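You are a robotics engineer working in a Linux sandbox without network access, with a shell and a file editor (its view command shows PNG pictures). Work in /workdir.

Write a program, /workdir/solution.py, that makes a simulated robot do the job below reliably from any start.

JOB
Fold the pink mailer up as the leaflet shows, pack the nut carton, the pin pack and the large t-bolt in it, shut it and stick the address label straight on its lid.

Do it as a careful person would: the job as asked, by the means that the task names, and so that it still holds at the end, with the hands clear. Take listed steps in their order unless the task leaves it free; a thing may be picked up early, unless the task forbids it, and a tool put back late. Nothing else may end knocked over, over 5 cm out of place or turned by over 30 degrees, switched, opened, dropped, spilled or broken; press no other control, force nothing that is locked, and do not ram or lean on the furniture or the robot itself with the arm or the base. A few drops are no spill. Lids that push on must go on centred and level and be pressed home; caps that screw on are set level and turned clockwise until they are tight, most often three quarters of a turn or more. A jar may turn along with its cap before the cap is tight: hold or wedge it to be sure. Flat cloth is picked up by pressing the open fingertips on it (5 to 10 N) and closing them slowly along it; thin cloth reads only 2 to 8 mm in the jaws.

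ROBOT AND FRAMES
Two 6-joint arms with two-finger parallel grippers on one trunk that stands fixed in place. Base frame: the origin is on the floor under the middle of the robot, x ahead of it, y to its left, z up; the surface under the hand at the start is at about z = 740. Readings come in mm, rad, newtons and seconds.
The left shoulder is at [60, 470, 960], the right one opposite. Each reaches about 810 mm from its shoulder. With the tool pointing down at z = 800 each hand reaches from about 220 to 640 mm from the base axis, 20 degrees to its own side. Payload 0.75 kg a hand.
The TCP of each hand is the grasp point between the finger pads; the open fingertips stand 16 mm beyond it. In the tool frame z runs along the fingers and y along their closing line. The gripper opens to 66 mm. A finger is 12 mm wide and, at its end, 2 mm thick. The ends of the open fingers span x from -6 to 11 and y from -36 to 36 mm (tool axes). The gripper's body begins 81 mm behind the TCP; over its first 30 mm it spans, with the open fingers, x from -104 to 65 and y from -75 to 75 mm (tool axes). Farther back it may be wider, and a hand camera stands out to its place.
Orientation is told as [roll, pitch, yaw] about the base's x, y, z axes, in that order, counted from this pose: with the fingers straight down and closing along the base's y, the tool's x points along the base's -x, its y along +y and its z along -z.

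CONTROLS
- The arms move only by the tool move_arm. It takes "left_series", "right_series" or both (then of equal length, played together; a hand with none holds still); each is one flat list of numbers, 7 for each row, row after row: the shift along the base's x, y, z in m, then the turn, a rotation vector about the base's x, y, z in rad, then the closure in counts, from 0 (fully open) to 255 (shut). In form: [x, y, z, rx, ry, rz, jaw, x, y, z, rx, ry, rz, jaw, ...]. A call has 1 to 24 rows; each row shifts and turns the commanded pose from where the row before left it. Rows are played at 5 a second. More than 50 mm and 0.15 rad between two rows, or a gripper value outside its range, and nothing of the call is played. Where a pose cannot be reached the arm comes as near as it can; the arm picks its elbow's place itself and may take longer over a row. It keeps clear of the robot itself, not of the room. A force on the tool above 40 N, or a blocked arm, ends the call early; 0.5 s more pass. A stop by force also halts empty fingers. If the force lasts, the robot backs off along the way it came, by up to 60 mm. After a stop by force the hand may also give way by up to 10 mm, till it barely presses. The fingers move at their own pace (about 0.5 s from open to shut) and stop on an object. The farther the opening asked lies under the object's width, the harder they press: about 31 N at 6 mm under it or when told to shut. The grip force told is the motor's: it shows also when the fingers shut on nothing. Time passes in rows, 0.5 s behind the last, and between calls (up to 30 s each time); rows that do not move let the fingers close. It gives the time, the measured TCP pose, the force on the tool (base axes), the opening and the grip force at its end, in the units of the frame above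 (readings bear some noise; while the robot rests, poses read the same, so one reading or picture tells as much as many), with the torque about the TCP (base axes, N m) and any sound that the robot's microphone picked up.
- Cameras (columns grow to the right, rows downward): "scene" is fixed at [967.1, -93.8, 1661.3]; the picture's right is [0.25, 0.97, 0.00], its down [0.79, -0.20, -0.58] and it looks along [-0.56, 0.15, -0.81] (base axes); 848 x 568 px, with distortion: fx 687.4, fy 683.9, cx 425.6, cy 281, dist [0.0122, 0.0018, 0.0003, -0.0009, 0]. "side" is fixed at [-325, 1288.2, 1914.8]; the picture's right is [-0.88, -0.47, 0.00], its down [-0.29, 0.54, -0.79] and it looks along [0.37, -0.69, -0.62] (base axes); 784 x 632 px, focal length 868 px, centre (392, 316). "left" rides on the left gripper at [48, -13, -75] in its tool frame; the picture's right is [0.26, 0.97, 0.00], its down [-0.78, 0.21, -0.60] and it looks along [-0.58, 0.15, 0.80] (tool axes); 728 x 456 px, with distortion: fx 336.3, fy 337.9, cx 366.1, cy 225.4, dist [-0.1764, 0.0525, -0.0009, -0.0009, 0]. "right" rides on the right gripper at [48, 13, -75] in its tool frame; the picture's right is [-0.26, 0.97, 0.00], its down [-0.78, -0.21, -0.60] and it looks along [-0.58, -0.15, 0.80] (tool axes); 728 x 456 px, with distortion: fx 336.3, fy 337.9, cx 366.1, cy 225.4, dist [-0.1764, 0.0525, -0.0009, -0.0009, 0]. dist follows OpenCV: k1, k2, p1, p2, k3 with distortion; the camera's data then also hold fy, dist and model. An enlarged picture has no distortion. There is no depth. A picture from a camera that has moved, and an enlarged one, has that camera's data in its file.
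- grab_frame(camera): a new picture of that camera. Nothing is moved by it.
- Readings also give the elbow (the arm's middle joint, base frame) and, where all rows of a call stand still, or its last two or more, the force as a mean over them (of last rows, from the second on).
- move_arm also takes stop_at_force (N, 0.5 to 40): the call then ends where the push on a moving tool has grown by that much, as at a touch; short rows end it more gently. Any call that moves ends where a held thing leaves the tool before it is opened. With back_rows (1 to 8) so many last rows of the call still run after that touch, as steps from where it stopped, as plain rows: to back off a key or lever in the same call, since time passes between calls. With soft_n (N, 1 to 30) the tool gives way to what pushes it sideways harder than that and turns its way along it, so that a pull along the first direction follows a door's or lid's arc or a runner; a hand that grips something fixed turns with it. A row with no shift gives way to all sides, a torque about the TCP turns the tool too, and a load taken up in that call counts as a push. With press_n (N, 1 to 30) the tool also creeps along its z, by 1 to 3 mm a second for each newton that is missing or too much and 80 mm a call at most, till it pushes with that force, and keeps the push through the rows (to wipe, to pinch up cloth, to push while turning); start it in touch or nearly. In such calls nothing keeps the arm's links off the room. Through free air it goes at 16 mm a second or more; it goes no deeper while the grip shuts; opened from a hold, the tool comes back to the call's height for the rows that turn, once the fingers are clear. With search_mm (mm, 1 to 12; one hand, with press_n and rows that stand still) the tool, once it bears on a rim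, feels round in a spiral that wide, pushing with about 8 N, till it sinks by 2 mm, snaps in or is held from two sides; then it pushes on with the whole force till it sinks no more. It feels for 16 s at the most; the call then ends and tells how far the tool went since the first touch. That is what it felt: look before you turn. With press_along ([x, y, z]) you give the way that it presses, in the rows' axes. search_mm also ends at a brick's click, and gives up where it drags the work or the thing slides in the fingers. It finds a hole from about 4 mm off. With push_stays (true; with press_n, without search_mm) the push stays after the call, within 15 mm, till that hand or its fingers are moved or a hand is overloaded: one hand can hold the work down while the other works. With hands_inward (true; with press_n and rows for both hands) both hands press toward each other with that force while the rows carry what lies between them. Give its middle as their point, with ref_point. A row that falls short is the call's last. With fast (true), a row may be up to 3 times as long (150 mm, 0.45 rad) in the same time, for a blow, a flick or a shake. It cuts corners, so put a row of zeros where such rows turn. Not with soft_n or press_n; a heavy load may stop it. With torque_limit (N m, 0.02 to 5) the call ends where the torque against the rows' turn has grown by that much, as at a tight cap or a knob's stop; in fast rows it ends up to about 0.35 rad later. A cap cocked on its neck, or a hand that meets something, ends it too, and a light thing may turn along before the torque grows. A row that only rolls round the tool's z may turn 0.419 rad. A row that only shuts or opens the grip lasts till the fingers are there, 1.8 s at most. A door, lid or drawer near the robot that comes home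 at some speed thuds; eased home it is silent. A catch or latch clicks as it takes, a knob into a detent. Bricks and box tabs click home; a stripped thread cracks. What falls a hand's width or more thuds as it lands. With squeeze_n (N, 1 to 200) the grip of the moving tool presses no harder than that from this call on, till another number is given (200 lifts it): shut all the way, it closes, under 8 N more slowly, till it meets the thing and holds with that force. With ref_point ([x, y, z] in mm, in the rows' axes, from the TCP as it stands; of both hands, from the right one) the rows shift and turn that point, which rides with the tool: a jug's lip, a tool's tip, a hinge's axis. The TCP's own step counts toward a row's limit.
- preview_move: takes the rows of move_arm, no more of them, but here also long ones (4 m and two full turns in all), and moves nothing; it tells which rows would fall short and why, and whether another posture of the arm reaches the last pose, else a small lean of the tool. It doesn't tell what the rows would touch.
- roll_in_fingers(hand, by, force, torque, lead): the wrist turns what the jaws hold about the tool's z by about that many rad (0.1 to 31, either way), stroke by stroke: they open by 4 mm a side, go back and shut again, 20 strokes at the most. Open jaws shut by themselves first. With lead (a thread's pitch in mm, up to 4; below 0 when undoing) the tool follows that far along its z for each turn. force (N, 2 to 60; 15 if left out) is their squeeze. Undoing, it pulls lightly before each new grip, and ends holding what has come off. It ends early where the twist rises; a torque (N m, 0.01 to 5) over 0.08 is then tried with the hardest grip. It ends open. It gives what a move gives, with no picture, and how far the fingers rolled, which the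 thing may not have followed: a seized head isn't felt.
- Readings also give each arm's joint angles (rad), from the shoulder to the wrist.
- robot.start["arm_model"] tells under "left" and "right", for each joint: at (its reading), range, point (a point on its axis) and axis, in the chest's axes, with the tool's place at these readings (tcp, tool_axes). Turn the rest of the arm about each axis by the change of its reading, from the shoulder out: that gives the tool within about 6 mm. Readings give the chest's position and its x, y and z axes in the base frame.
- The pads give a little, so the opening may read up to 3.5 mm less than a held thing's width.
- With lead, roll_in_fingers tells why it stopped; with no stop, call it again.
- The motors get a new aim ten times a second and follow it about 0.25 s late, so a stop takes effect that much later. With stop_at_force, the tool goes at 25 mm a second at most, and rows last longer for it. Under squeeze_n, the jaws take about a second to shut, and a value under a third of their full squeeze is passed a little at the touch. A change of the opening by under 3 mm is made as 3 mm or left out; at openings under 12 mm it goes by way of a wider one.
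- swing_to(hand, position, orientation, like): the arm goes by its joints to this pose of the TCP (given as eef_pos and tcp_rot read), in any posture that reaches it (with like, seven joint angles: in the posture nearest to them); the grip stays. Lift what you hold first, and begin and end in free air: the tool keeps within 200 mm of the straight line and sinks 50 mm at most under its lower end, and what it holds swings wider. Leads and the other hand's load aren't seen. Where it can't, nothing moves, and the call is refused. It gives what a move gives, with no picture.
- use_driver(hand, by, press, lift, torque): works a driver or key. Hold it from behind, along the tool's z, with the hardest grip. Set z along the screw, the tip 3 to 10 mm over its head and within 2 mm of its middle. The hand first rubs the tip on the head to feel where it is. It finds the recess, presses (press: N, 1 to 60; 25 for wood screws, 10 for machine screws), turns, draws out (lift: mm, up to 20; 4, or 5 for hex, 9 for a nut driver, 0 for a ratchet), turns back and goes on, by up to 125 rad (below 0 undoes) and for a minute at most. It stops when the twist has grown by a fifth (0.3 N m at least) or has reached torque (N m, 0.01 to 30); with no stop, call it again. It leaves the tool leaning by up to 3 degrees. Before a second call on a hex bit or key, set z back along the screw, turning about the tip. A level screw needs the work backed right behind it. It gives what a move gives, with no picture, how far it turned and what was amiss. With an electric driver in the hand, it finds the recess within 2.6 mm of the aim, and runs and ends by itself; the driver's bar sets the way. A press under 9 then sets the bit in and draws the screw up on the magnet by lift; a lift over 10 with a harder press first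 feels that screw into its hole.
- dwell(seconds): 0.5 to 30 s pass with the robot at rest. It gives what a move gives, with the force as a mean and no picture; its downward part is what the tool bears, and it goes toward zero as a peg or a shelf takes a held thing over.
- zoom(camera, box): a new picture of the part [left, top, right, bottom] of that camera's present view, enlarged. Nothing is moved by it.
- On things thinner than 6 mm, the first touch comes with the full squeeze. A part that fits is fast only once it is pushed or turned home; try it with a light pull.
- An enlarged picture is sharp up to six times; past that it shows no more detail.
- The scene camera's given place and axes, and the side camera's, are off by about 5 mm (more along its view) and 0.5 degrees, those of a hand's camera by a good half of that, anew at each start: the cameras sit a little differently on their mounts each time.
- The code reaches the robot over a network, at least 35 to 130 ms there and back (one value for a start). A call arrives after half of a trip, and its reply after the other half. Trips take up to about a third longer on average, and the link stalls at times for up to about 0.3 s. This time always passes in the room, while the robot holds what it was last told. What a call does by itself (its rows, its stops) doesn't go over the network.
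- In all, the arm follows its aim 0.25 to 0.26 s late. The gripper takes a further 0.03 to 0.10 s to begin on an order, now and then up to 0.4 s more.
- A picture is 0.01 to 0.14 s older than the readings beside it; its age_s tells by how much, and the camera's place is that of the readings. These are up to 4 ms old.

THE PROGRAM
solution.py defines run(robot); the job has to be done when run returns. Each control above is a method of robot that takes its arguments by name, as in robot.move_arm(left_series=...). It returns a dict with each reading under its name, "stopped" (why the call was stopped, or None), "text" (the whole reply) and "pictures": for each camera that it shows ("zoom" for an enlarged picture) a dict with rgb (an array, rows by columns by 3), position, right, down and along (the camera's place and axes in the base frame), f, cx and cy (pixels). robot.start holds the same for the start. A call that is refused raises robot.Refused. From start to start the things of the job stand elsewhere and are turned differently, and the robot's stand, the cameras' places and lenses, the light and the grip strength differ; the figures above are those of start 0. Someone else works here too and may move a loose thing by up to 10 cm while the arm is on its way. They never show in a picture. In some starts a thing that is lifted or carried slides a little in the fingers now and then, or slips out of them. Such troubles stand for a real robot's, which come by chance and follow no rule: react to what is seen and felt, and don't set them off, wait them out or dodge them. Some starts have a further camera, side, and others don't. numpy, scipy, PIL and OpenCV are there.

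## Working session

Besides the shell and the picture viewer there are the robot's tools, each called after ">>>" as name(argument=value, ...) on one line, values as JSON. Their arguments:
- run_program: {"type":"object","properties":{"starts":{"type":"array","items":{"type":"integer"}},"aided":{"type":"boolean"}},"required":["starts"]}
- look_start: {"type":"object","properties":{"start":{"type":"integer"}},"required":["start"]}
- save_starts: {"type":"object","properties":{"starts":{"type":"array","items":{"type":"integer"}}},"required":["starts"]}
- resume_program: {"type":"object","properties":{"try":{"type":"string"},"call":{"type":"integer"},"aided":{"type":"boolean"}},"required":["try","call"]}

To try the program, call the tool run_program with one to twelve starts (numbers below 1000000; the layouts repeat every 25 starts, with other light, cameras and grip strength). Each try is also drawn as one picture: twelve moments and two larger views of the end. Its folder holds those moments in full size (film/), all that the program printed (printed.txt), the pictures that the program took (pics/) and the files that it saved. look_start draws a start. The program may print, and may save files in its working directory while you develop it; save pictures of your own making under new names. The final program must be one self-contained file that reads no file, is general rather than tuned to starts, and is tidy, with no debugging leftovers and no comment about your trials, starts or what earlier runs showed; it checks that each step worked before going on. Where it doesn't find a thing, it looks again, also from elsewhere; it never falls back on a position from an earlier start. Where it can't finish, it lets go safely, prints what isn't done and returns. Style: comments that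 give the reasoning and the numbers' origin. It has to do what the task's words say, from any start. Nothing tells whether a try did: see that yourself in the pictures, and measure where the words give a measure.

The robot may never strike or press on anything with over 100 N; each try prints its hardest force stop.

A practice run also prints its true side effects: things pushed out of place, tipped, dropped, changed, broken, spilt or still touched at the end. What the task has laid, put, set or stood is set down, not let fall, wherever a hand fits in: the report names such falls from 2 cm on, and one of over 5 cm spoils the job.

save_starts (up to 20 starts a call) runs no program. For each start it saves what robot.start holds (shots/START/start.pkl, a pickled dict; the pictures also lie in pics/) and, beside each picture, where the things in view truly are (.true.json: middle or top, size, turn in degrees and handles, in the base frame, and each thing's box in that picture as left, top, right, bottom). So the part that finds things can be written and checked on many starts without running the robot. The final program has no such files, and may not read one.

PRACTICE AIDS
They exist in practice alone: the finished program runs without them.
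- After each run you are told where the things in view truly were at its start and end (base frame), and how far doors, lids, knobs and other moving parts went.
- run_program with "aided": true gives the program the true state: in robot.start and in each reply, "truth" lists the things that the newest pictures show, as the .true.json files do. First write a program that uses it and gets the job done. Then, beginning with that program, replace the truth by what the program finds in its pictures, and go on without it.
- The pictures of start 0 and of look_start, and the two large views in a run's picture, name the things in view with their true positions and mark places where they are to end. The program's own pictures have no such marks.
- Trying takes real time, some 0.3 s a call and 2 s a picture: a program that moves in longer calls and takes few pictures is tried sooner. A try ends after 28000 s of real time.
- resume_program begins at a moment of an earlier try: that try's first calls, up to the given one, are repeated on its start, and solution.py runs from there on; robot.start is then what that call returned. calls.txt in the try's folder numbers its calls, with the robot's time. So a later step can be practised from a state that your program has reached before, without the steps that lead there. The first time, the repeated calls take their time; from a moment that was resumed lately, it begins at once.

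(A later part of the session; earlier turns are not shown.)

```bash
cd /workdir && ls && wc -l src/*.py
```

```text
__pycache__
an1.py
an2.py
an20.py
an3.py
an30.py
an31.py
an4.py
an5.py
an6.py
an7.py
an8.py
an9.py
base.py
build.sh
cal.pkl
cal1.pkl
cal1.py
cal2.py
cal3.py
cp0_cal.pkl
e1.py
e10.py
e11.py
e12.py
e13.py
e14.py
e15.py
e16.py
e17.py
e18.py
e19.py
e2.py
e20.py
e21.py
e22.py
e23.py
e24.py
e25.py
e26.py
e27.py
e28.py
e29.py
e3.py
e30.py
e31.py
e32.py
e33.py
e4.py
e40.py
e5.py
e50.py
e6.py
e7.py
e8.py
e9.py
ed.py
feas.py
hp.py
hp2.py
last.sh
lib.py
maps.py
mock.py
model.py
montage.py
mos.py
ov.py
pics
room.py
rooms.pkl
runs
s1.txt
s2.txt
same.py
seq.py
shots
showmaps.py
solution.py
src
src_0500
src_059
src_060
src_062
src_1140
src_pre
st.py
start0
summ.py
summ2.py
sv.sh
t1.py
t10.py
t2.py
t3.py
t5.py
t6.py
t7.py
t8.py
t9.py
t_box.py
t_cal.py
t_fit.py
t_lab.py
t_lab2.py
t_ld.py
t_rough.py
t_rt.py
t_steel.py
t_sv.py
t_tab.py
t_things.py
top.py
v
vv.py
vw.py
w1.py
why.py
x_stuck.txt
   213 src/a_geom.py
   246 src/b_rig.py
   135 src/c_flat.py
    99 src/d_mailer.py
   167 src/d_see.py
   263 src/e_plan.py
   211 src/e_things.py
   243 src/e_view.py
   607 src/f_fold.py
   265 src/g_pack.py
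   153 src/h_label.py
   254 src/i_main.py
   142 src/z_dev.py
  2998 total
```

```bash
cd /workdir && grep -n "on_level" -r src *.py | grep -v solution.py | head -20; awk 'length>130 {print FILENAME": "FNR": "length}' src/[a-y]_*.py
```

```text
src/a_geom.py:198:    def on_level(self, pixels, z):
t_steel.py:6:    corners=c.on_level([(0,0),(728,0),(0,456),(728,456)],TABLE+58); v=View(c,corners)
src/d_see.py: 103: 132
src/f_fold.py: 209: 136
src/f_fold.py: 402: 141
src/f_fold.py: 408: 131
src/f_fold.py: 450: 143
src/f_fold.py: 453: 134
src/f_fold.py: 578: 131
src/g_pack.py: 134: 142
src/h_label.py: 60: 136
src/i_main.py: 66: 133
src/i_main.py: 106: 133
src/i_main.py: 127: 137
```

```bash
cd /workdir && sed -n 190,213p src/a_geom.py; for s in d_see:103 f_fold:209 f_fold:402 f_fold:408 f_fold:450 f_fold:453 f_fold:578 g_pack:134 h_label:60; do f=${s%:*}; n=${s#*:}; echo "--- $s"; sed -n "${n}p" src/$f.py; done
```

```text
            cv2.fillConvexPoly(free, convex(self.project(finger)), 0, shift=4)
        return free

    def rays(self, pixels):
        stop = (cv2.TERM_CRITERIA_COUNT, 20, 0)
        xy = cv2.undistortPointsIter(np.asarray(pixels, float).reshape(-1, 1, 2), self.matrix, self.dist, None, None, stop)
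        return np.column_stack([xy[:, 0], np.ones(len(xy))]) @ self.axes.T

    def on_level(self, pixels, z):
        rays = self.rays(pixels)
        return self.place + rays * ((z - self.place[2]) / rays[:, 2])[:, None]


def convex(pixels):
    """The hull of the pixels as OpenCV wants it for drawing to a sixteenth of a pixel."""
    return cv2.convexHull(np.round(16 * pixels.clip(-3000, 3000)).astype(np.int32))


def sample(image, pixels):
    """Values of a float image at an (n, m, 2) array of pixel places; NaN outside."""
    p = np.clip(pixels, -9, 9999).astype(np.float32)
    return cv2.remap(image, p[..., 0], p[..., 1], cv2.INTER_LINEAR,
                     borderMode=cv2.BORDER_CONSTANT, borderValue=(np.nan,) * 4)

--- d_see:103
        return 2 * length[shown] / self.scale, sharp[shown], np.hstack([pixels / self.scale, 3 * (c * c - s * s), 6 * c * s])[shown]
--- f_fold:209
    outer, inner = (felt_height(rig, hand, point, finger_way(point, axes_across(crease.ray(-5 * finger), *swing), finger * swing[1], 66,
--- f_fold:402
    rig.move({holder: Way(crease.origin + bend @ (way.tip - crease.origin), bend @ way.axes, None, way.push, way.twist)}, free=False, rest=2)
--- f_fold:408
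    return dict.fromkeys(['front', 'back'] + [f'{side} {part}' for part in ('front ear', 'back ear', 'outer', 'top', 'inner')], 90)
--- f_fold:450
        lift += [side.way(swing, 1, side.on_inner(side.outer + (32 - side.outer) * t, 5 * t, side.inner + (45 - side.inner) * t, 57) - 13 * UP,
--- f_fold:453
        stand = [side.way(swing, 1, side.on_inner(a, 0, np.interp(a, (32, 90), (50, 3)), 43), CARD, np.interp(a, (32, 90), (8, 0)), 0)
--- f_fold:578
        rig.move({hand: [way(height, 20), way(height, 14, push=2)] + [way(height, 8, 0, 3)] * 7}, step=6, free=False, squeeze_n=40)
--- g_pack:134
            tip = origin + (radius + np.interp(angle, (20, 60), (3, 0))) * ray + (np.interp(angle, (60, 120), (2.5, CARD / 2)) + clear) * back
--- h_label:60
        return lower_finger_way(place, tilt, swing, LABEL_LENGTH - chord * np.cos(slope) - back, chord * np.sin(slope) + clear, opening)
```

```bash
cd /workdir && cat src/i_main.py; cat build.sh; cat src/z_dev.py
```

```text
# ---------------------------------------------------------------------------------------------
# Sliding the mailer to where the hands have room for their work.
# ---------------------------------------------------------------------------------------------
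def part_way(start, end, share):
    """The frame a share of the way from one to the other."""
    return Frame(*(start.origin + share * (end.origin - start.origin))[:2], start.yaw + share * wrap(end.yaw - start.yaw))


def distance(a, b):
    """How far the outer parts of the mailer move between two frames."""
    return np.linalg.norm(a.origin - b.origin) + 130 * abs(wrap(a.yaw - b.yaw))


def carried(way, start, end, jaw=None, push=(0, 0, 0)):
    """A waypoint that is taken along from one frame to another."""
    return Way(end(start.local(way.tip)), end.axes @ start.axes.T @ way.axes, jaw, push)


def slide(rig, mailer, goal):
    """Two hands slide the flat card or the shut box by pressing on it, as fingers cling to it better
    than the table does (0.4 of the load). One hand takes the open box by a side wall."""
    start, shut = mailer.frame, mailer.angles['lid'] > 80
    pinched = mailer.is_boxed() and not shut
    spots = on_own_side((5, 115), (-25, 120), (20, 60), *([(165, 55), (80, 55)] if mailer.angles['back'] < 3 else []))
    press = Press(mailer, on_own_side((0, 66), (25, 66), (-25, 66)), 8, BOX_TOP) if shut else Press(mailer, spots, 10)
    holds = {hand: wall_pinch(mailer, hand) if pinched else press for hand in SIDE}

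    def ways(hand, option):
        way = holds[hand].stroke(hand, option)
        return way + [carried(w, start, goal, w.jaw) for w in (way[-1], way[0])]

    strokes = {hand: Stroke(rig, hand, hold.options(hand), functools.partial(ways, hand), mailer.cloud(hold.touched), -2)
               for hand, hold in holds.items()}
    if pinched:
        grips = dict([best_stroke(rig, strokes.values(), 'box')])
    else:
        grips = dict(zip(SIDE, best_pair(rig, [strokes['left']], strokes, 'mailer')[1:]))
    paths = {}
    for hand, plan in grips.items():
        way = plan.poses[-3].way
        travel(rig, hand, plan.poses[0].q, way.jaw, mailer.cloud())
        holds[hand].take(rig, hand, way)
        push = (0, 0, 0) if pinched else press.force * (0.4 * unit(carried(way, start, goal).tip - way.tip + 1e-6) - UP)
        paths[hand] = [carried(way, start, part_way(start, goal, share), None, push) for share in np.linspace(0, 1, 7)]
    rig.move(paths, step=7, free=False, rest=2)
    for hand in grips:
        holds[hand].release(rig, hand)
    set_lookouts(rig, goal)


def route(rig, mailer, goal):
    """Frames by way of which the mailer gets to the goal without meeting anything, or None."""
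    start = mailer.frame
    rims = np.vstack([start.local(mailer.point(name, RIMS[name])) for name in PANELS])

    def margin(frame):
        # Only what lies flat passes under the robot's plate.
        points = frame(rims)
        return min(rig.room.gap(points), points[points[:, 2] > TABLE + 20, 0].min(initial=999) - 185)

    if margin(goal) < 10 or goal(RIMS['base'])[:, 0].min() < rig.room.edge:
        return None
    least, change = min(margin(start) - 2, 6), np.r_[(goal.origin - start.origin)[:2], wrap(goal.yaw - start.yaw)]
    corners = [Frame(*(np.r_[start.origin[:2], start.yaw] + shares * change)) for shares in itertools.product((0, 0.5, 1), repeat=3)]
    for corner in [start] + sorted(corners, key=lambda each: distance(start, each) + distance(each, goal)):
        if all(margin(part_way(corner, end, share)) >= least for share in np.linspace(0, 1, 9) for end in (start, goal)):
            return corner, goal


def slide_to(rig, mailer, goal):
    """Slides the mailer by 110 mm at most at a time, and sees each time how far it has followed."""
    for frame in route(rig, mailer, goal):
        for _ in range(6):
            left = distance(mailer.frame, frame)
            if left < 9:
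                break
            end = part_way(mailer.frame, frame, 1 / np.ceil(left / 110))
            slide(rig, mailer, end)
            mailer = survey(rig, Mailer(end, mailer.angles), {})
    return mailer


# ---------------------------------------------------------------------------------------------
# The job.
# ---------------------------------------------------------------------------------------------
class Step:
    """acts: the ways to do it, as functions of the rig and the mailer. It is done when its panel stands at
    `least` degrees or more or, if it has none, when an act has passed its own checks. `usual` are the angles
    that it should leave, and `loose` the ranges of those that are measured after it. If it fails, panels
    that cannot be seen well are taken to have the angles `blame`, so that they are folded again.
    Above the cost `bearable` a better place is looked for; that limit rises with each search."""

    def __init__(self, what, acts, panel=None, least=None, usual=(), loose=(), blame=()):
        self.what, self.acts, self.panel, self.least = what, acts, panel, least
        self.usual, self.loose, self.blame = dict(usual), dict(loose), dict(blame)
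        self.attempts, self.finished, self.bearable = 0, False, FAIR

    def done(self, mailer):
        return mailer.angles[self.panel] >= self.least if self.panel else self.finished


def bend(what, panel, least, usual, *acts, loose=(), blame=()):
    """A step that brings one panel to its usual angle."""
    return Step(f'{what} the {panel}', acts, panel, least, {panel: usual}, {panel: (-9, min(usual + 30, 111)), **dict(loose)}, blame)


def on(side, act):
    return lambda rig, m: act(rig, side, m)


def by_either_hand(act):
    return [on(hand, act) for hand in SIDE]


def creasing_steps():
    """All that needs the blank flat. The inner walls come first, as the hand then tilts low over the base."""
    def lift(name, least, usual, *how):
        return bend('lift', name, least, usual, lambda rig, m: pinch_lift(rig, m, name, *how))

    # A panel must stand high enough for a fingertip to get under its edge: 6 mm or more.
    steps = [lift(side + ' inner', 12, 20, 56.8, (0,), 5.5, 45, 10) for side in SIDE]
    steps += [lift('front', 6.5, 10, 58.3, (-40, 40, -65, 65), 3.5, 35, 11),
              bend('fold', 'front', 85, 88, fold_front, loose={side + ' front ear': (-30, 12) for side in SIDE})]
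    for side in SIDE:
        steps += [lift(side + ' back ear', 8, 15, 49, (0,), 8, 35, 9), bend('fold', side + ' back ear', 80, 92, on(side, fold_back_ear))]
    return steps + [bend('raise', 'back', 36, 45, *by_either_hand(raise_back))]


def forming_steps():
    """The ears go in and the sides are rolled over them."""
    steps = [bend('fold', side + ' front ear', 80, 92, on(side, fold_front_ear), loose={'front': (66, 99)}) for side in SIDE]
    return steps + [Step('form the box', by_either_hand(form_box), usual={**finished_side('left'), **finished_side('right')},
                         loose={'lid': (-12, 12)})]


def packing_steps():
    return [Step(f'pack the {item.name}', [lambda rig, m, item=item: pack(rig, m, item)]) for item in ITEMS]


def shutting_steps():
    """The flap and the wings are folded while the lid stands upright, and the label goes on last."""
    def flap(hand):
        return lambda rig, m: fold_on_lid(rig, hand, m, 'flap', [(215.5, v * SIDE[hand]) for v in (30, 45)], 40,
                                          LidPinch(m, other_hand(hand)), 115, 2)

    def wing(hand):
        return lambda rig, m: fold_on_lid(rig, hand, m, hand + ' wing', [(u, 77.5 * SIDE[hand]) for u in (149, 156)], 36,
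                                          wall_pinch(m, other_hand(hand)), 175, 3.5)

    # A wing below 85 degrees lands on the top of its side wall. A flap above 68 springs the lid open.
    upright = {'lid': (-12, 24)}
    return [bend('fold', 'flap', 45, 63, *map(flap, SIDE), loose=upright),
            bend('fold', 'left wing', 85, 98, wing('left'), loose=upright),
            bend('fold', 'right wing', 85, 98, wing('right'), loose={**upright, 'left wing': (60, 111)}),
            bend('lower', 'lid', 28, 42, lower_lid, blame={side + ' wing': 80 for side in SIDE}),
            Step('shut the lid', [shut_lid], 'lid', 86, {'lid': 90, 'flap': 90}, {'lid': (30, 96), 'flap': (48, 99)}),
            Step('stick the label on', [stick_label]), Step('press the label down', [press_label])]


def rehearse(rig, mailer, step, limit=HOPELESS):
    """The cost of the cheapest way to do a step, and that way."""
    best = np.inf, None
    for act in step.acts:
        rehearsal = Rehearsal(rig, mailer.frame, min(limit, best[0]))
        try:
            act(rehearsal, mailer)
            best = rehearsal.cost, act
        except Trouble:
            pass
    return best


def best_place(rig, mailer, steps):
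    """Where the most of the steps can be done one after the other at a fair cost, or else the first best."""
    def worth(frame):
        state, total = Mailer(frame, mailer.angles), 0.0
        for step in steps:
            cost = rehearse(rig, state, step, FAIR if total else HOPELESS)[0]
            if cost > FAIR:
                return total or -cost
            total, state = total + 10 - cost ** 2 / 2, state.bent(step.usual)
        return total

    # On a bare table the arms work best at these places: near and askew on the flat blank, then square and farther out.
    usual = Frame(340, 0, -0.25) if mailer.angles['back'] < 30 else Frame(385, -10, 0)

    def promise(frame):
        # The places are tried in this order: near the good one, and not far to slide.
        x, y, _ = frame.origin - usual.origin
        return (x / 45) ** 2 + (y / 60) ** 2 + ((frame.yaw - usual.yaw) / 0.4) ** 2 + distance(frame, mailer.frame) / 200

    frames = [Frame(x, y, rad(yaw)) for x in range(280, 431, 10) for y in range(-200, 101, 10) for yaw in range(-48, 49, 4)]
    # With the lid half down, the hands have nothing to slide the box by.
    if 27 < mailer.angles['lid'] <= 80:
        return mailer.frame
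    # Staying saves a slide, so it gets a bonus. The search goes on the longer, the less it has found.
    here = worth(mailer.frame)
    tried = [(here + (4 if here > 0 else 0.5), mailer.frame)]
    for frame in sorted(frames, key=promise):
        best = max(total for total, _ in tried)
        if best > 7.5 * len(steps) or len(tried) > (16 if best > 14 else 30 if best > 0 else 70):
            break
        if all(distance(frame, other) > 20 + len(tried) / 2 for _, other in tried) and route(rig, mailer, frame):
            total = worth(frame)
            can_go = total <= best or rehearse(rig, mailer, Step('slide', [lambda r, m: slide_to(r, m, frame)]))[1]
            tried.append((total if can_go else -np.inf, frame))
    return max(tried, key=lambda each: each[0])[1]


def work_through(rig, mailer, steps):
    """Does the first step that is not done, looks at the result, and so on till all are done."""
    cost = np.inf
    while left := [step for step in steps if not step.done(mailer)]:
        step, usual = left[0], {}
        step.attempts += 1
        if step.attempts > 8:
            raise Trouble(f'could not {step.what}')
        try:
            if cost < np.inf:
                cost, act = rehearse(rig, mailer, step)
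            for _ in range(2):
                if cost > step.bearable:
                    step.bearable += 2
                    goal = best_place(rig, mailer, left)
                    mailer = mailer if goal is mailer.frame else slide_to(rig, mailer, goal)
                    cost, act = rehearse(rig, mailer, step)
            rig.check(act, 'there is no room for the hands')
            act(rig, mailer)
            step.finished, usual = True, step.usual
        except Trouble as trouble:
            print(f'{step.what}: {trouble}')
            withdraw(rig)
        mailer = survey(rig, mailer.bent(usual), step.loose)
        if not step.done(mailer):
            mailer = mailer.bent(step.blame)
        for each in steps:
            each.finished = each.done(mailer)
    return mailer


def run(robot):
    rig, stages = Rig(robot), [creasing_steps(), forming_steps(), packing_steps(), shutting_steps()]
    try:
        mailer, views = calibrate(rig)
        look_round(rig, mailer, views)
        mailer = survey(rig, mailer, {})
        for steps in stages:
            mailer = work_through(rig, mailer, steps)
    except (Trouble, robot.Refused) as trouble:
        left = [step.what for steps in stages for step in steps if not step.finished]
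        print(f'Giving up: {trouble}. Not done:', ', '.join(left))
        withdraw(rig)
#!/bin/bash
# build.sh 'python code setting DEV' [TRY CALL]
cd /workdir; cat src/[a-y]_*.py src/z_dev.py > solution.py
if [ -n "$3" ]; then python3 -c "
import base64,sys,pickle,glob,zlib
S=pickle.load(open(sorted(glob.glob('runs/$2*/states.pkl'),key=len)[0],'rb'))
if $3 not in S: print('have',sorted(S),file=sys.stderr)
print('import base64,zlib\nSTATE=pickle.loads(zlib.decompress(base64.b64decode(%r)))'%base64.b64encode(zlib.compress(S[$3])))" >> solution.py
else echo "STATE=None" >> solution.py; fi
echo "$1" >> solution.py; python3 -m py_compile solution.py; python3 -m pyflakes solution.py 2>/dev/null | grep -i "undefined"

# ------------------------------------------------------------------ DEV ONLY
import pickle, time, sys
np.set_printoptions(precision=1, suppress=True, linewidth=200)
class Spy:
    def __init__(s, robot):
        s._r=robot; s.start=robot.start; s.Refused=robot.Refused; s.n=0; s.truth={}; s.t=0; s._truth(robot.start)
    def _truth(s,r):
        for t in r.get('truth') or []: s.truth[t['name'].replace('pink mailer ','')]=dict(t,call=s.n)
    def __getattr__(s,name):
        f=getattr(s._r,name)
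        def g(**k):
            r=f(**k); s.n+=1; s._truth(r); s.t=r.get('time_s',s.t); s.last=r
            for l in r['text'].split('\n'):
                if any(x in l for x in('short','stopped','sound','hear','click','thud','slip','left the')): LOG('   ! call',s.n,l[:130])
            return r
        return g
LOGS=[]; STEPS=[]; STATES={}; DEV=dict(snap=(),stop=None,echo=False,mm=150,cams=('scene',),keep=False); CAMS={}; RIG=[]
def LOG(*a):
    LOGS.append(' '.join(map(str,a)))
    if DEV['echo']: _print(*a)
_print=print
def print(*a): LOGS.append('>> '+' '.join(map(str,a))); _print('[%d]'%RIG[0].robot.n,*a)
TN={'front':'front wall','back':'back wall','lid':'lid','flap':'tuck flap'}
for _s in SIDE: TN.update({_s+' front ear':_s+' front ear',_s+' back ear':_s+' back ear',_s+' outer':_s+' outer wall',_s+' top':_s+' wall top',_s+' inner':_s+' inner wall',_s+' wing':_s+' lid wing'})
def AB(n): return ''.join(w[0] for w in n.split()) if ' ' in n else n
def true_frame(spy): m=spy.truth['pink mailer']; return Frame(*m['centre'][:2],rad(m['yaw']+90))
def angles(spy,fresh=3,M=None,loose=()):
    if 'pink mailer' not in spy.truth: return ' '.join('%s=%d'%(AB(k),M.angles[k]) for k in loose)
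    m=spy.truth['pink mailer']; out='true (%d %d %d) t%s'%(*m['centre'][:2],m['yaw']+90,m['tilt'])
    for k,n in TN.items():
        t=spy.truth.get(n); t=t['now'] if t and t['call']>spy.n-fresh else None
        if M is None:
            if t is not None and abs(t)>1.5 and (abs(t-90)>2.6 or k in('lid','flap','front','back')): out+=' %s=%d'%(AB(k),t)
        elif k in loose or (t is not None and abs(t-M.angles[k])>3.5): out+=' %s=%d/%s'%(AB(k),M.angles[k],'?' if t is None else int(t))
    return out
def err(rig,h):
    a=rig[h]; p,R=a.pose(); return '%s dP %s F %s op %.1f'%(h[0],p-a.goal.tip,a.force.round(),a.opening)
def snap(rig,name,point,mm,cams):
    spy=rig.robot
    for cam in cams:
        if cam in SIDE: rgb=spy.grab_frame(camera=cam)['pictures'][cam]['rgb']
        elif cam in CAMS:
            c=Camera(CAMS[cam]); u=c.project(point); h=mm*c.focal[0]/((point-c.place)@c.axes[:,2]); H,W=c.rgb.shape[:2]; w=h*W/H
            l=np.clip(u[0]-w,0,W-2*w);t=np.clip(u[1]-h,0,H-2*h)
            rgb=spy.zoom(camera=cam,box=[int(x) for x in(l,t,l+2*w,t+2*h)])['pictures']['zoom']['rgb']
        else: continue
        cv2.imwrite('s_%04d_%s_%s.jpg'%(spy.n,name,cam),rgb[...,::-1])
THINGS={t.name:t for t in(BOARD,FEEDER,*ITEMS)}
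def fr(f): return (*f.origin[:2],f.yaw,f.origin[2])
def save(rig,M):
    STATES[rig.robot.n]=pickle.dumps(dict(n=rig.robot.n,arms={h:{k:(dict(v.__dict__) if isinstance(v,Way) else v) for k,v in a.__dict__.items() if k!='eye'} for h,a in rig.arms.items()},
        M=(fr(M.frame),M.angles),frames={t.name:fr(f) for t,f in rig.room.frames.items()},clutter=np.packbits(rig.room.clutter),table=np.packbits(rig.room.table),done=[s.what for s in STEPS if s.finished],cams={k:dict(v,rgb=np.zeros(v['rgb'].shape[:2]+(0,),'u1')) for k,v in CAMS.items()}))
class Stop(Exception): pass
def wrap_(name,after):
    f=globals()[name]
    def g(rig,*a,**k):
        r=f(rig,*a,**k)
        if rig.real: after(rig,r,sys._getframe(1).f_code.co_name,*a,**k)
        return r
    globals()[name]=g
def _survey(rig,M,caller,old,loose,*a,**k):
    LOG('%4d %4.0fs seen (%.1f %.1f %.1f)'%(rig.robot.n,rig.robot.t,*M.frame.origin[:2],np.degrees(M.frame.yaw)),angles(rig.robot,3,M,loose),'sh',SH[-1])
    DEV['M']=M
    if caller in('work_through','run','slide_to'): save(rig,M)
wrap_('survey',_survey)
SH=[0]; _fit=fit_mailer
def fit_mailer(cams,M,loose,**k):
    r=_fit(cams,M,loose,**k); SH.append([round(float(s.share(r[0])),2) for s in r[1]]); spy=RIG[0].robot
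    if DEV['keep'] or min(SH[-1])<.8: pickle.dump(dict(cams=[(c.picture,c.place,c.axes) for c in cams],M=(fr(M.frame),M.angles),loose=loose,truth=spy.truth),open('view_%04d.pkl'%spy.n,'wb'))
    return r
_o=lambda c:(np.round(np.hstack(c.option),2).tolist(),round(float(c.cost),1))
wrap_('best_hand',lambda rig,r,c,hands,o,s,card,what,*a,**k:LOG('     plan',what,r[0][0],_o(r[1])))
wrap_('best_pair',lambda rig,r,c,f,s,what,*a:LOG('     plan',what,r[0][0],_o(r[1]),_o(r[2])))
wrap_('best_place',lambda rig,r,c,M,steps:LOG('  PLACE',r.origin[:2].round(),round(np.degrees(r.yaw)),'edge',rig.room.edge,'cpu %.0f'%time.process_time()))
def _loc(rig,F,c,M,th,*a,**k):
    t=rig.robot.truth.get({'board':'sample board','label':'address label'}.get(th.name,th.name)); P=F(40,0,0) if th is FEEDER else F.origin
    LOG('%4d located'%rig.robot.n,th.name,P,round(np.degrees(F.yaw)),t and (t['centre'],t['yaw']+(90 if th is FEEDER else -90),t['tilt']))
wrap_('locate',_loc)
wrap_('seen_again',lambda rig,F,c,h,th,old:_loc(rig,F,c,None,th) or LOG('      shift',old.local(F.origin)))
_rf=refine
def refine(th,v,f,**k):
    r=_rf(th,v,f,**k); LOG('        share',th.name,'%.2f'%r[1],f.local(r[0].origin) if k else ''); return r
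wrap_('spot_in_box',lambda rig,F,c,M,th:_loc(rig,F,c,M,th) if F else LOG('      NOT in box',th.name))
wrap_('look_round',lambda rig,r,c,M,views:LOG('   table',CELLS[rig.room.table>0].min(0),CELLS[rig.room.table>0].max(0)) or cv2.imwrite('table.png',np.dstack([np.uint8(127+127*mosaic(views,'wood',TABLE)),rig.room.table*255,rig.room.clutter*255])[::-1,::-1]))
wrap_('label_on_lid',lambda rig,F,c,M:LOG('      label',F and (M.frame.local(F(40,0,0)),round(np.degrees(F.yaw-M.frame.yaw),1))))
wrap_('felt_height',lambda rig,r,*a:LOG('       felt %.1f'%r))
_fa=fit_arms
def fit_arms(*a):
    r=_fa(*a); LOG('calibrated',r[1].round(),r[0].origin,'%.1f'%np.degrees(r[0].yaw)); return r
_si=Step.__init__
def _init(s,what,acts,*a,**k):
    def w(act):
        def g(rig,M):
            if rig.real:
                if DEV['stop'] and DEV['stop'] in what: raise Stop
                LOG('%4d =='%rig.robot.n,what,s.attempts); DEV['now']=what
            return act(rig,M)
        return g
    _si(s,what,[w(x) for x in acts],*a,**k); STEPS.append(s)
Step.__init__=_init
_mv=Rig.move
def _move(rig,paths,*a,**k):
    try: _mv(rig,paths,*a,**k)
    except Trouble:
        if rig.real:
            f=sys._getframe(1); LOG('   trouble in',f.f_code.co_name,f.f_lineno,*[(err(rig,h),rig[h].pose()[0]) for h in SIDE]); snap(rig,'trouble',rig[list(paths)[0]].pose()[0],150,('scene','side'))
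        raise
    f=sys._getframe(1)
    if rig.real and any(x==f.f_code.co_name or x=='%s:%d'%(f.f_code.co_name,f.f_lineno) for x in DEV['snap']) and DEV.get('in','') in DEV.get('now',''):
        h=list(paths)[0]; snap(rig,f.f_code.co_name,rig[h].pose()[0],DEV['mm'],[h if c=='hand' else c for c in DEV['cams']]+[h]*(f.f_code.co_name in DEV.get('hand',()))); LOG('%4d    '%rig.robot.n,f.f_code.co_name,f.f_lineno,angles(rig.robot,len(DEV['cams'])),err(rig,h))
Rig.move=_move
_ri=Rig.__init__
def _rinit(rig,robot): _ri(rig,robot); RIG.append(rig)
Rig.__init__=_rinit
def restore(robot,st):
    rig=Rig(robot); robot.n=st['n']; CAMS.update(st['cams'])
    for h,d in st['arms'].items():
        for k,v in d.items():
            if k=='goal': w=Way(); w.__dict__.update(v); v=w
            setattr(rig[h],k,v)
    rig.room=Room({THINGS[n]:Frame(*f) for n,f in st['frames'].items()},np.unpackbits(st['clutter']).reshape(CELLS.shape[:2]),np.unpackbits(st['table']).reshape(CELLS.shape[:2]) if 'table' in st else np.uint8(CELLS[...,0]>st['edge']))
    return rig,Mailer(Frame(*st['M'][0]),st['M'][1])
def resumed(robot):
    rig,M=restore(robot,STATE); stages=[creasing_steps(),forming_steps(),packing_steps(),shutting_steps()]
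    for s in STEPS: s.finished=s.what in STATE['done']
    if DEV.get('stay',1):
        bp=best_place; n=[0]
        def first(rig,M,steps):
            n[0]+=1; return M.frame if n[0]==1 and rehearse(rig,M,steps[0])[1] else bp(rig,M,steps)
        globals()['best_place']=first
    try:
        for steps in stages: M=work_through(rig,M,steps)
    except Trouble as t: print('giving up',t); withdraw(rig)
_run=run
def run(robot):
    robot=Spy(robot); CAMS.update({k:v for k,v in robot.start['pictures'].items() if k not in SIDE}); t=time.process_time()
    try: (DEV.get('run') or (resumed if STATE else _run))(robot)
    except Stop: pass
    finally:
        pickle.dump(STATES,open('states.pkl','wb')); pickle.dump(robot.truth,open('truth.pkl','wb')); open('log.txt','w').write('\n'.join(LOGS)+'\n')
        _print('end: call',robot.n,'t %.0f cpu %.0f'%(robot.t,time.process_time()-t),'retries',[(s.what,s.attempts) for s in STEPS if s.attempts>1],'last',DEV.get('now'))
```

```bash
cd /workdir && sed -n 98,104p src/d_see.py; echo ...; sed -n 205,212p src/f_fold.py; echo ...; sed -n 398,409p src/f_fold.py; echo ...; sed -n 447,456p src/f_fold.py; echo ...; sed -n 575,580p src/f_fold.py; echo ...; sed -n 128,137p src/g_pack.py; echo ...; sed -n 52,62p src/h_label.py; cat ed.py
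```

```text
        dx, dy = (sample(slope, pixels[None])[0] for slope in self.slopes[blur])
        across, lengthwise = (((dy * c - dx * s) ** 2).sum(1), ((dx * c + dy * s) ** 2).sum(1))
        # Grain and texture change along a piece as much as across it; a true edge only across.
        sharp = np.sqrt(across) / (np.sqrt(across) + 3 * np.sqrt(lengthwise) + 0.08)
        shown = ~hidden & ~np.isnan(sharp) & (sample(self.free, pixels[None])[0] > 0)
        return 2 * length[shown] / self.scale, sharp[shown], np.hstack([pixels / self.scale, 3 * (c * c - s * s), 6 * c * s])[shown]

...
    go_home(rig, other_hand(hand), card)
    travel(rig, hand, plan.poses[0].q, OPEN, card)
    rig.move({hand: backed_off(plan.poses[1].way, 12)}, step=12, squeeze_n=squeeze)
    # Both fingers have to bear, which takes a hand that is level to a degree. So each feels its ground first.
    outer, inner = (felt_height(rig, hand, point, finger_way(point, axes_across(crease.ray(-5 * finger), *swing), finger * swing[1], 66,
                                                             push=-12 * UP))
                    for finger, point in ((1, crease.at(0, 40) + CARD / 2 * UP), (-1, crease.at(0, -behind - 2) + CARD / 2 * UP)))
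    rig.check(max(abs(outer), abs(inner)) < 7, f'the {name} does not lie where it should')
...
    if 83 < mailer.angles['back'] < 89.5:
        return mailer
    way, crease = rig[holder].goal, Crease(mailer, 'back')
    bend = turn(rad(mailer.angles['back'] - 86) * crease.line)
    rig.move({holder: Way(crease.origin + bend @ (way.tip - crease.origin), bend @ way.axes, None, way.push, way.twist)}, free=False, rest=2)
    return mailer.bent({'back': 86})


def finished_side(side):
    """The angles of the panels that a closed side locks."""
    return dict.fromkeys(['front', 'back'] + [f'{side} {part}' for part in ('front ear', 'back ear', 'outer', 'top', 'inner')], 90)

...

    def ways(swing):
        lift = [side.way(swing, 1, edge - min(12, edge[2] - TABLE - 4) * UP + 7 * side.out, 66, 15)]
        lift += [side.way(swing, 1, side.on_inner(side.outer + (32 - side.outer) * t, 5 * t, side.inner + (45 - side.inner) * t, 57) - 13 * UP,
                          66, 15 - 5 * t, push=-(4.5 - 3 * t) * side.out) for t in np.linspace(0, 1, 9)]
        grip = [side.way(swing, 1, side.on_inner(32, 5, 45, 44), opening, 8) for opening in (44, 22, CARD)] + [Way(jaw=SHUT)] * 4
        stand = [side.way(swing, 1, side.on_inner(a, 0, np.interp(a, (32, 90), (50, 3)), 43), CARD, np.interp(a, (32, 90), (8, 0)), 0)
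                 for a in np.linspace(38, 90, 8)]
        leave = [side.way(swing, 1, side.on_inner(*at), opening, lean) for *at, opening, lean in
                 ((84, 0, 3, 43, 24, 0), (70, 0, 8, 48, 40, 4), (50, 0, 15, 58, 40, 8))]
...

    for height, squeeze in ((27, 12), (21, 12), (21, 18), (24, 10)):
        # The tabs scrape over the base on their way, and jam under the least load. So the hand rather pulls up.
        rig.move({hand: [way(height, 20), way(height, 14, push=2)] + [way(height, 8, 0, 3)] * 7}, step=6, free=False, squeeze_n=40)
        # Shut, the double wall reads 5.5 mm.
        if not rig.real or arm.opening < 7.5:
...
        origin = mailer.point('lid', flat(place))
        tool = tool_axes(-turn(swing * inward) @ outward, flip * inward)

        def way(angle, clear=0.0):
            ray, back = (outward * np.cos(rad(a)) + inward * np.sin(rad(a)) for a in (angle, angle - 90))
            # Pushed too near its crease, the panel would not yield before the lid does.
            tip = origin + (radius + np.interp(angle, (20, 60), (3, 0))) * ray + (np.interp(angle, (60, 120), (2.5, CARD / 2)) + clear) * back
            opening = max((tip - origin) @ inward, 0) + np.interp(angle, (90, 130, 175), (20, 4, CARD / 2))
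            return Way(tip - inward * opening / 2, tool, jaw_for(opening))

...


def laying_ways(place, last, swing):
    """The far end of the label is set on the lid and the rest rolled down from there, the hand ending
    at the pitch `last`. The opened fingers then draw back from under the near end."""
    def way(slope, tilt, clear=0.0, opening=0, back=0.0):
        # The label is a little shorter from end to end where it is bowed.
        chord = (LABEL_LENGTH - GRIP_DEPTH) * (1 - 0.07 * (tilt - slope) ** 2 * min(slope / 0.35, 1))
        return lower_finger_way(place, tilt, swing, LABEL_LENGTH - chord * np.cos(slope) - back, chord * np.sin(slope) + clear, opening)

    start = max(last, 0.9)
def edit(p,*pairs):
    p='/workdir/src/'+p; s=open(p).read()
    for a,b in pairs:
        assert s.count(a)==1,(p,a,s.count(a)); s=s.replace(a,b)
    open(p,'w').write(s)
def between(p,a,b,new):
    """replace from a up to (not including) b; b None = to the end"""
    p='/workdir/src/'+p; s=open(p).read(); i=s.index(a); j=len(s) if b is None else s.index(b,i)
    open(p,'w').write(s[:i]+new+s[j:])
```

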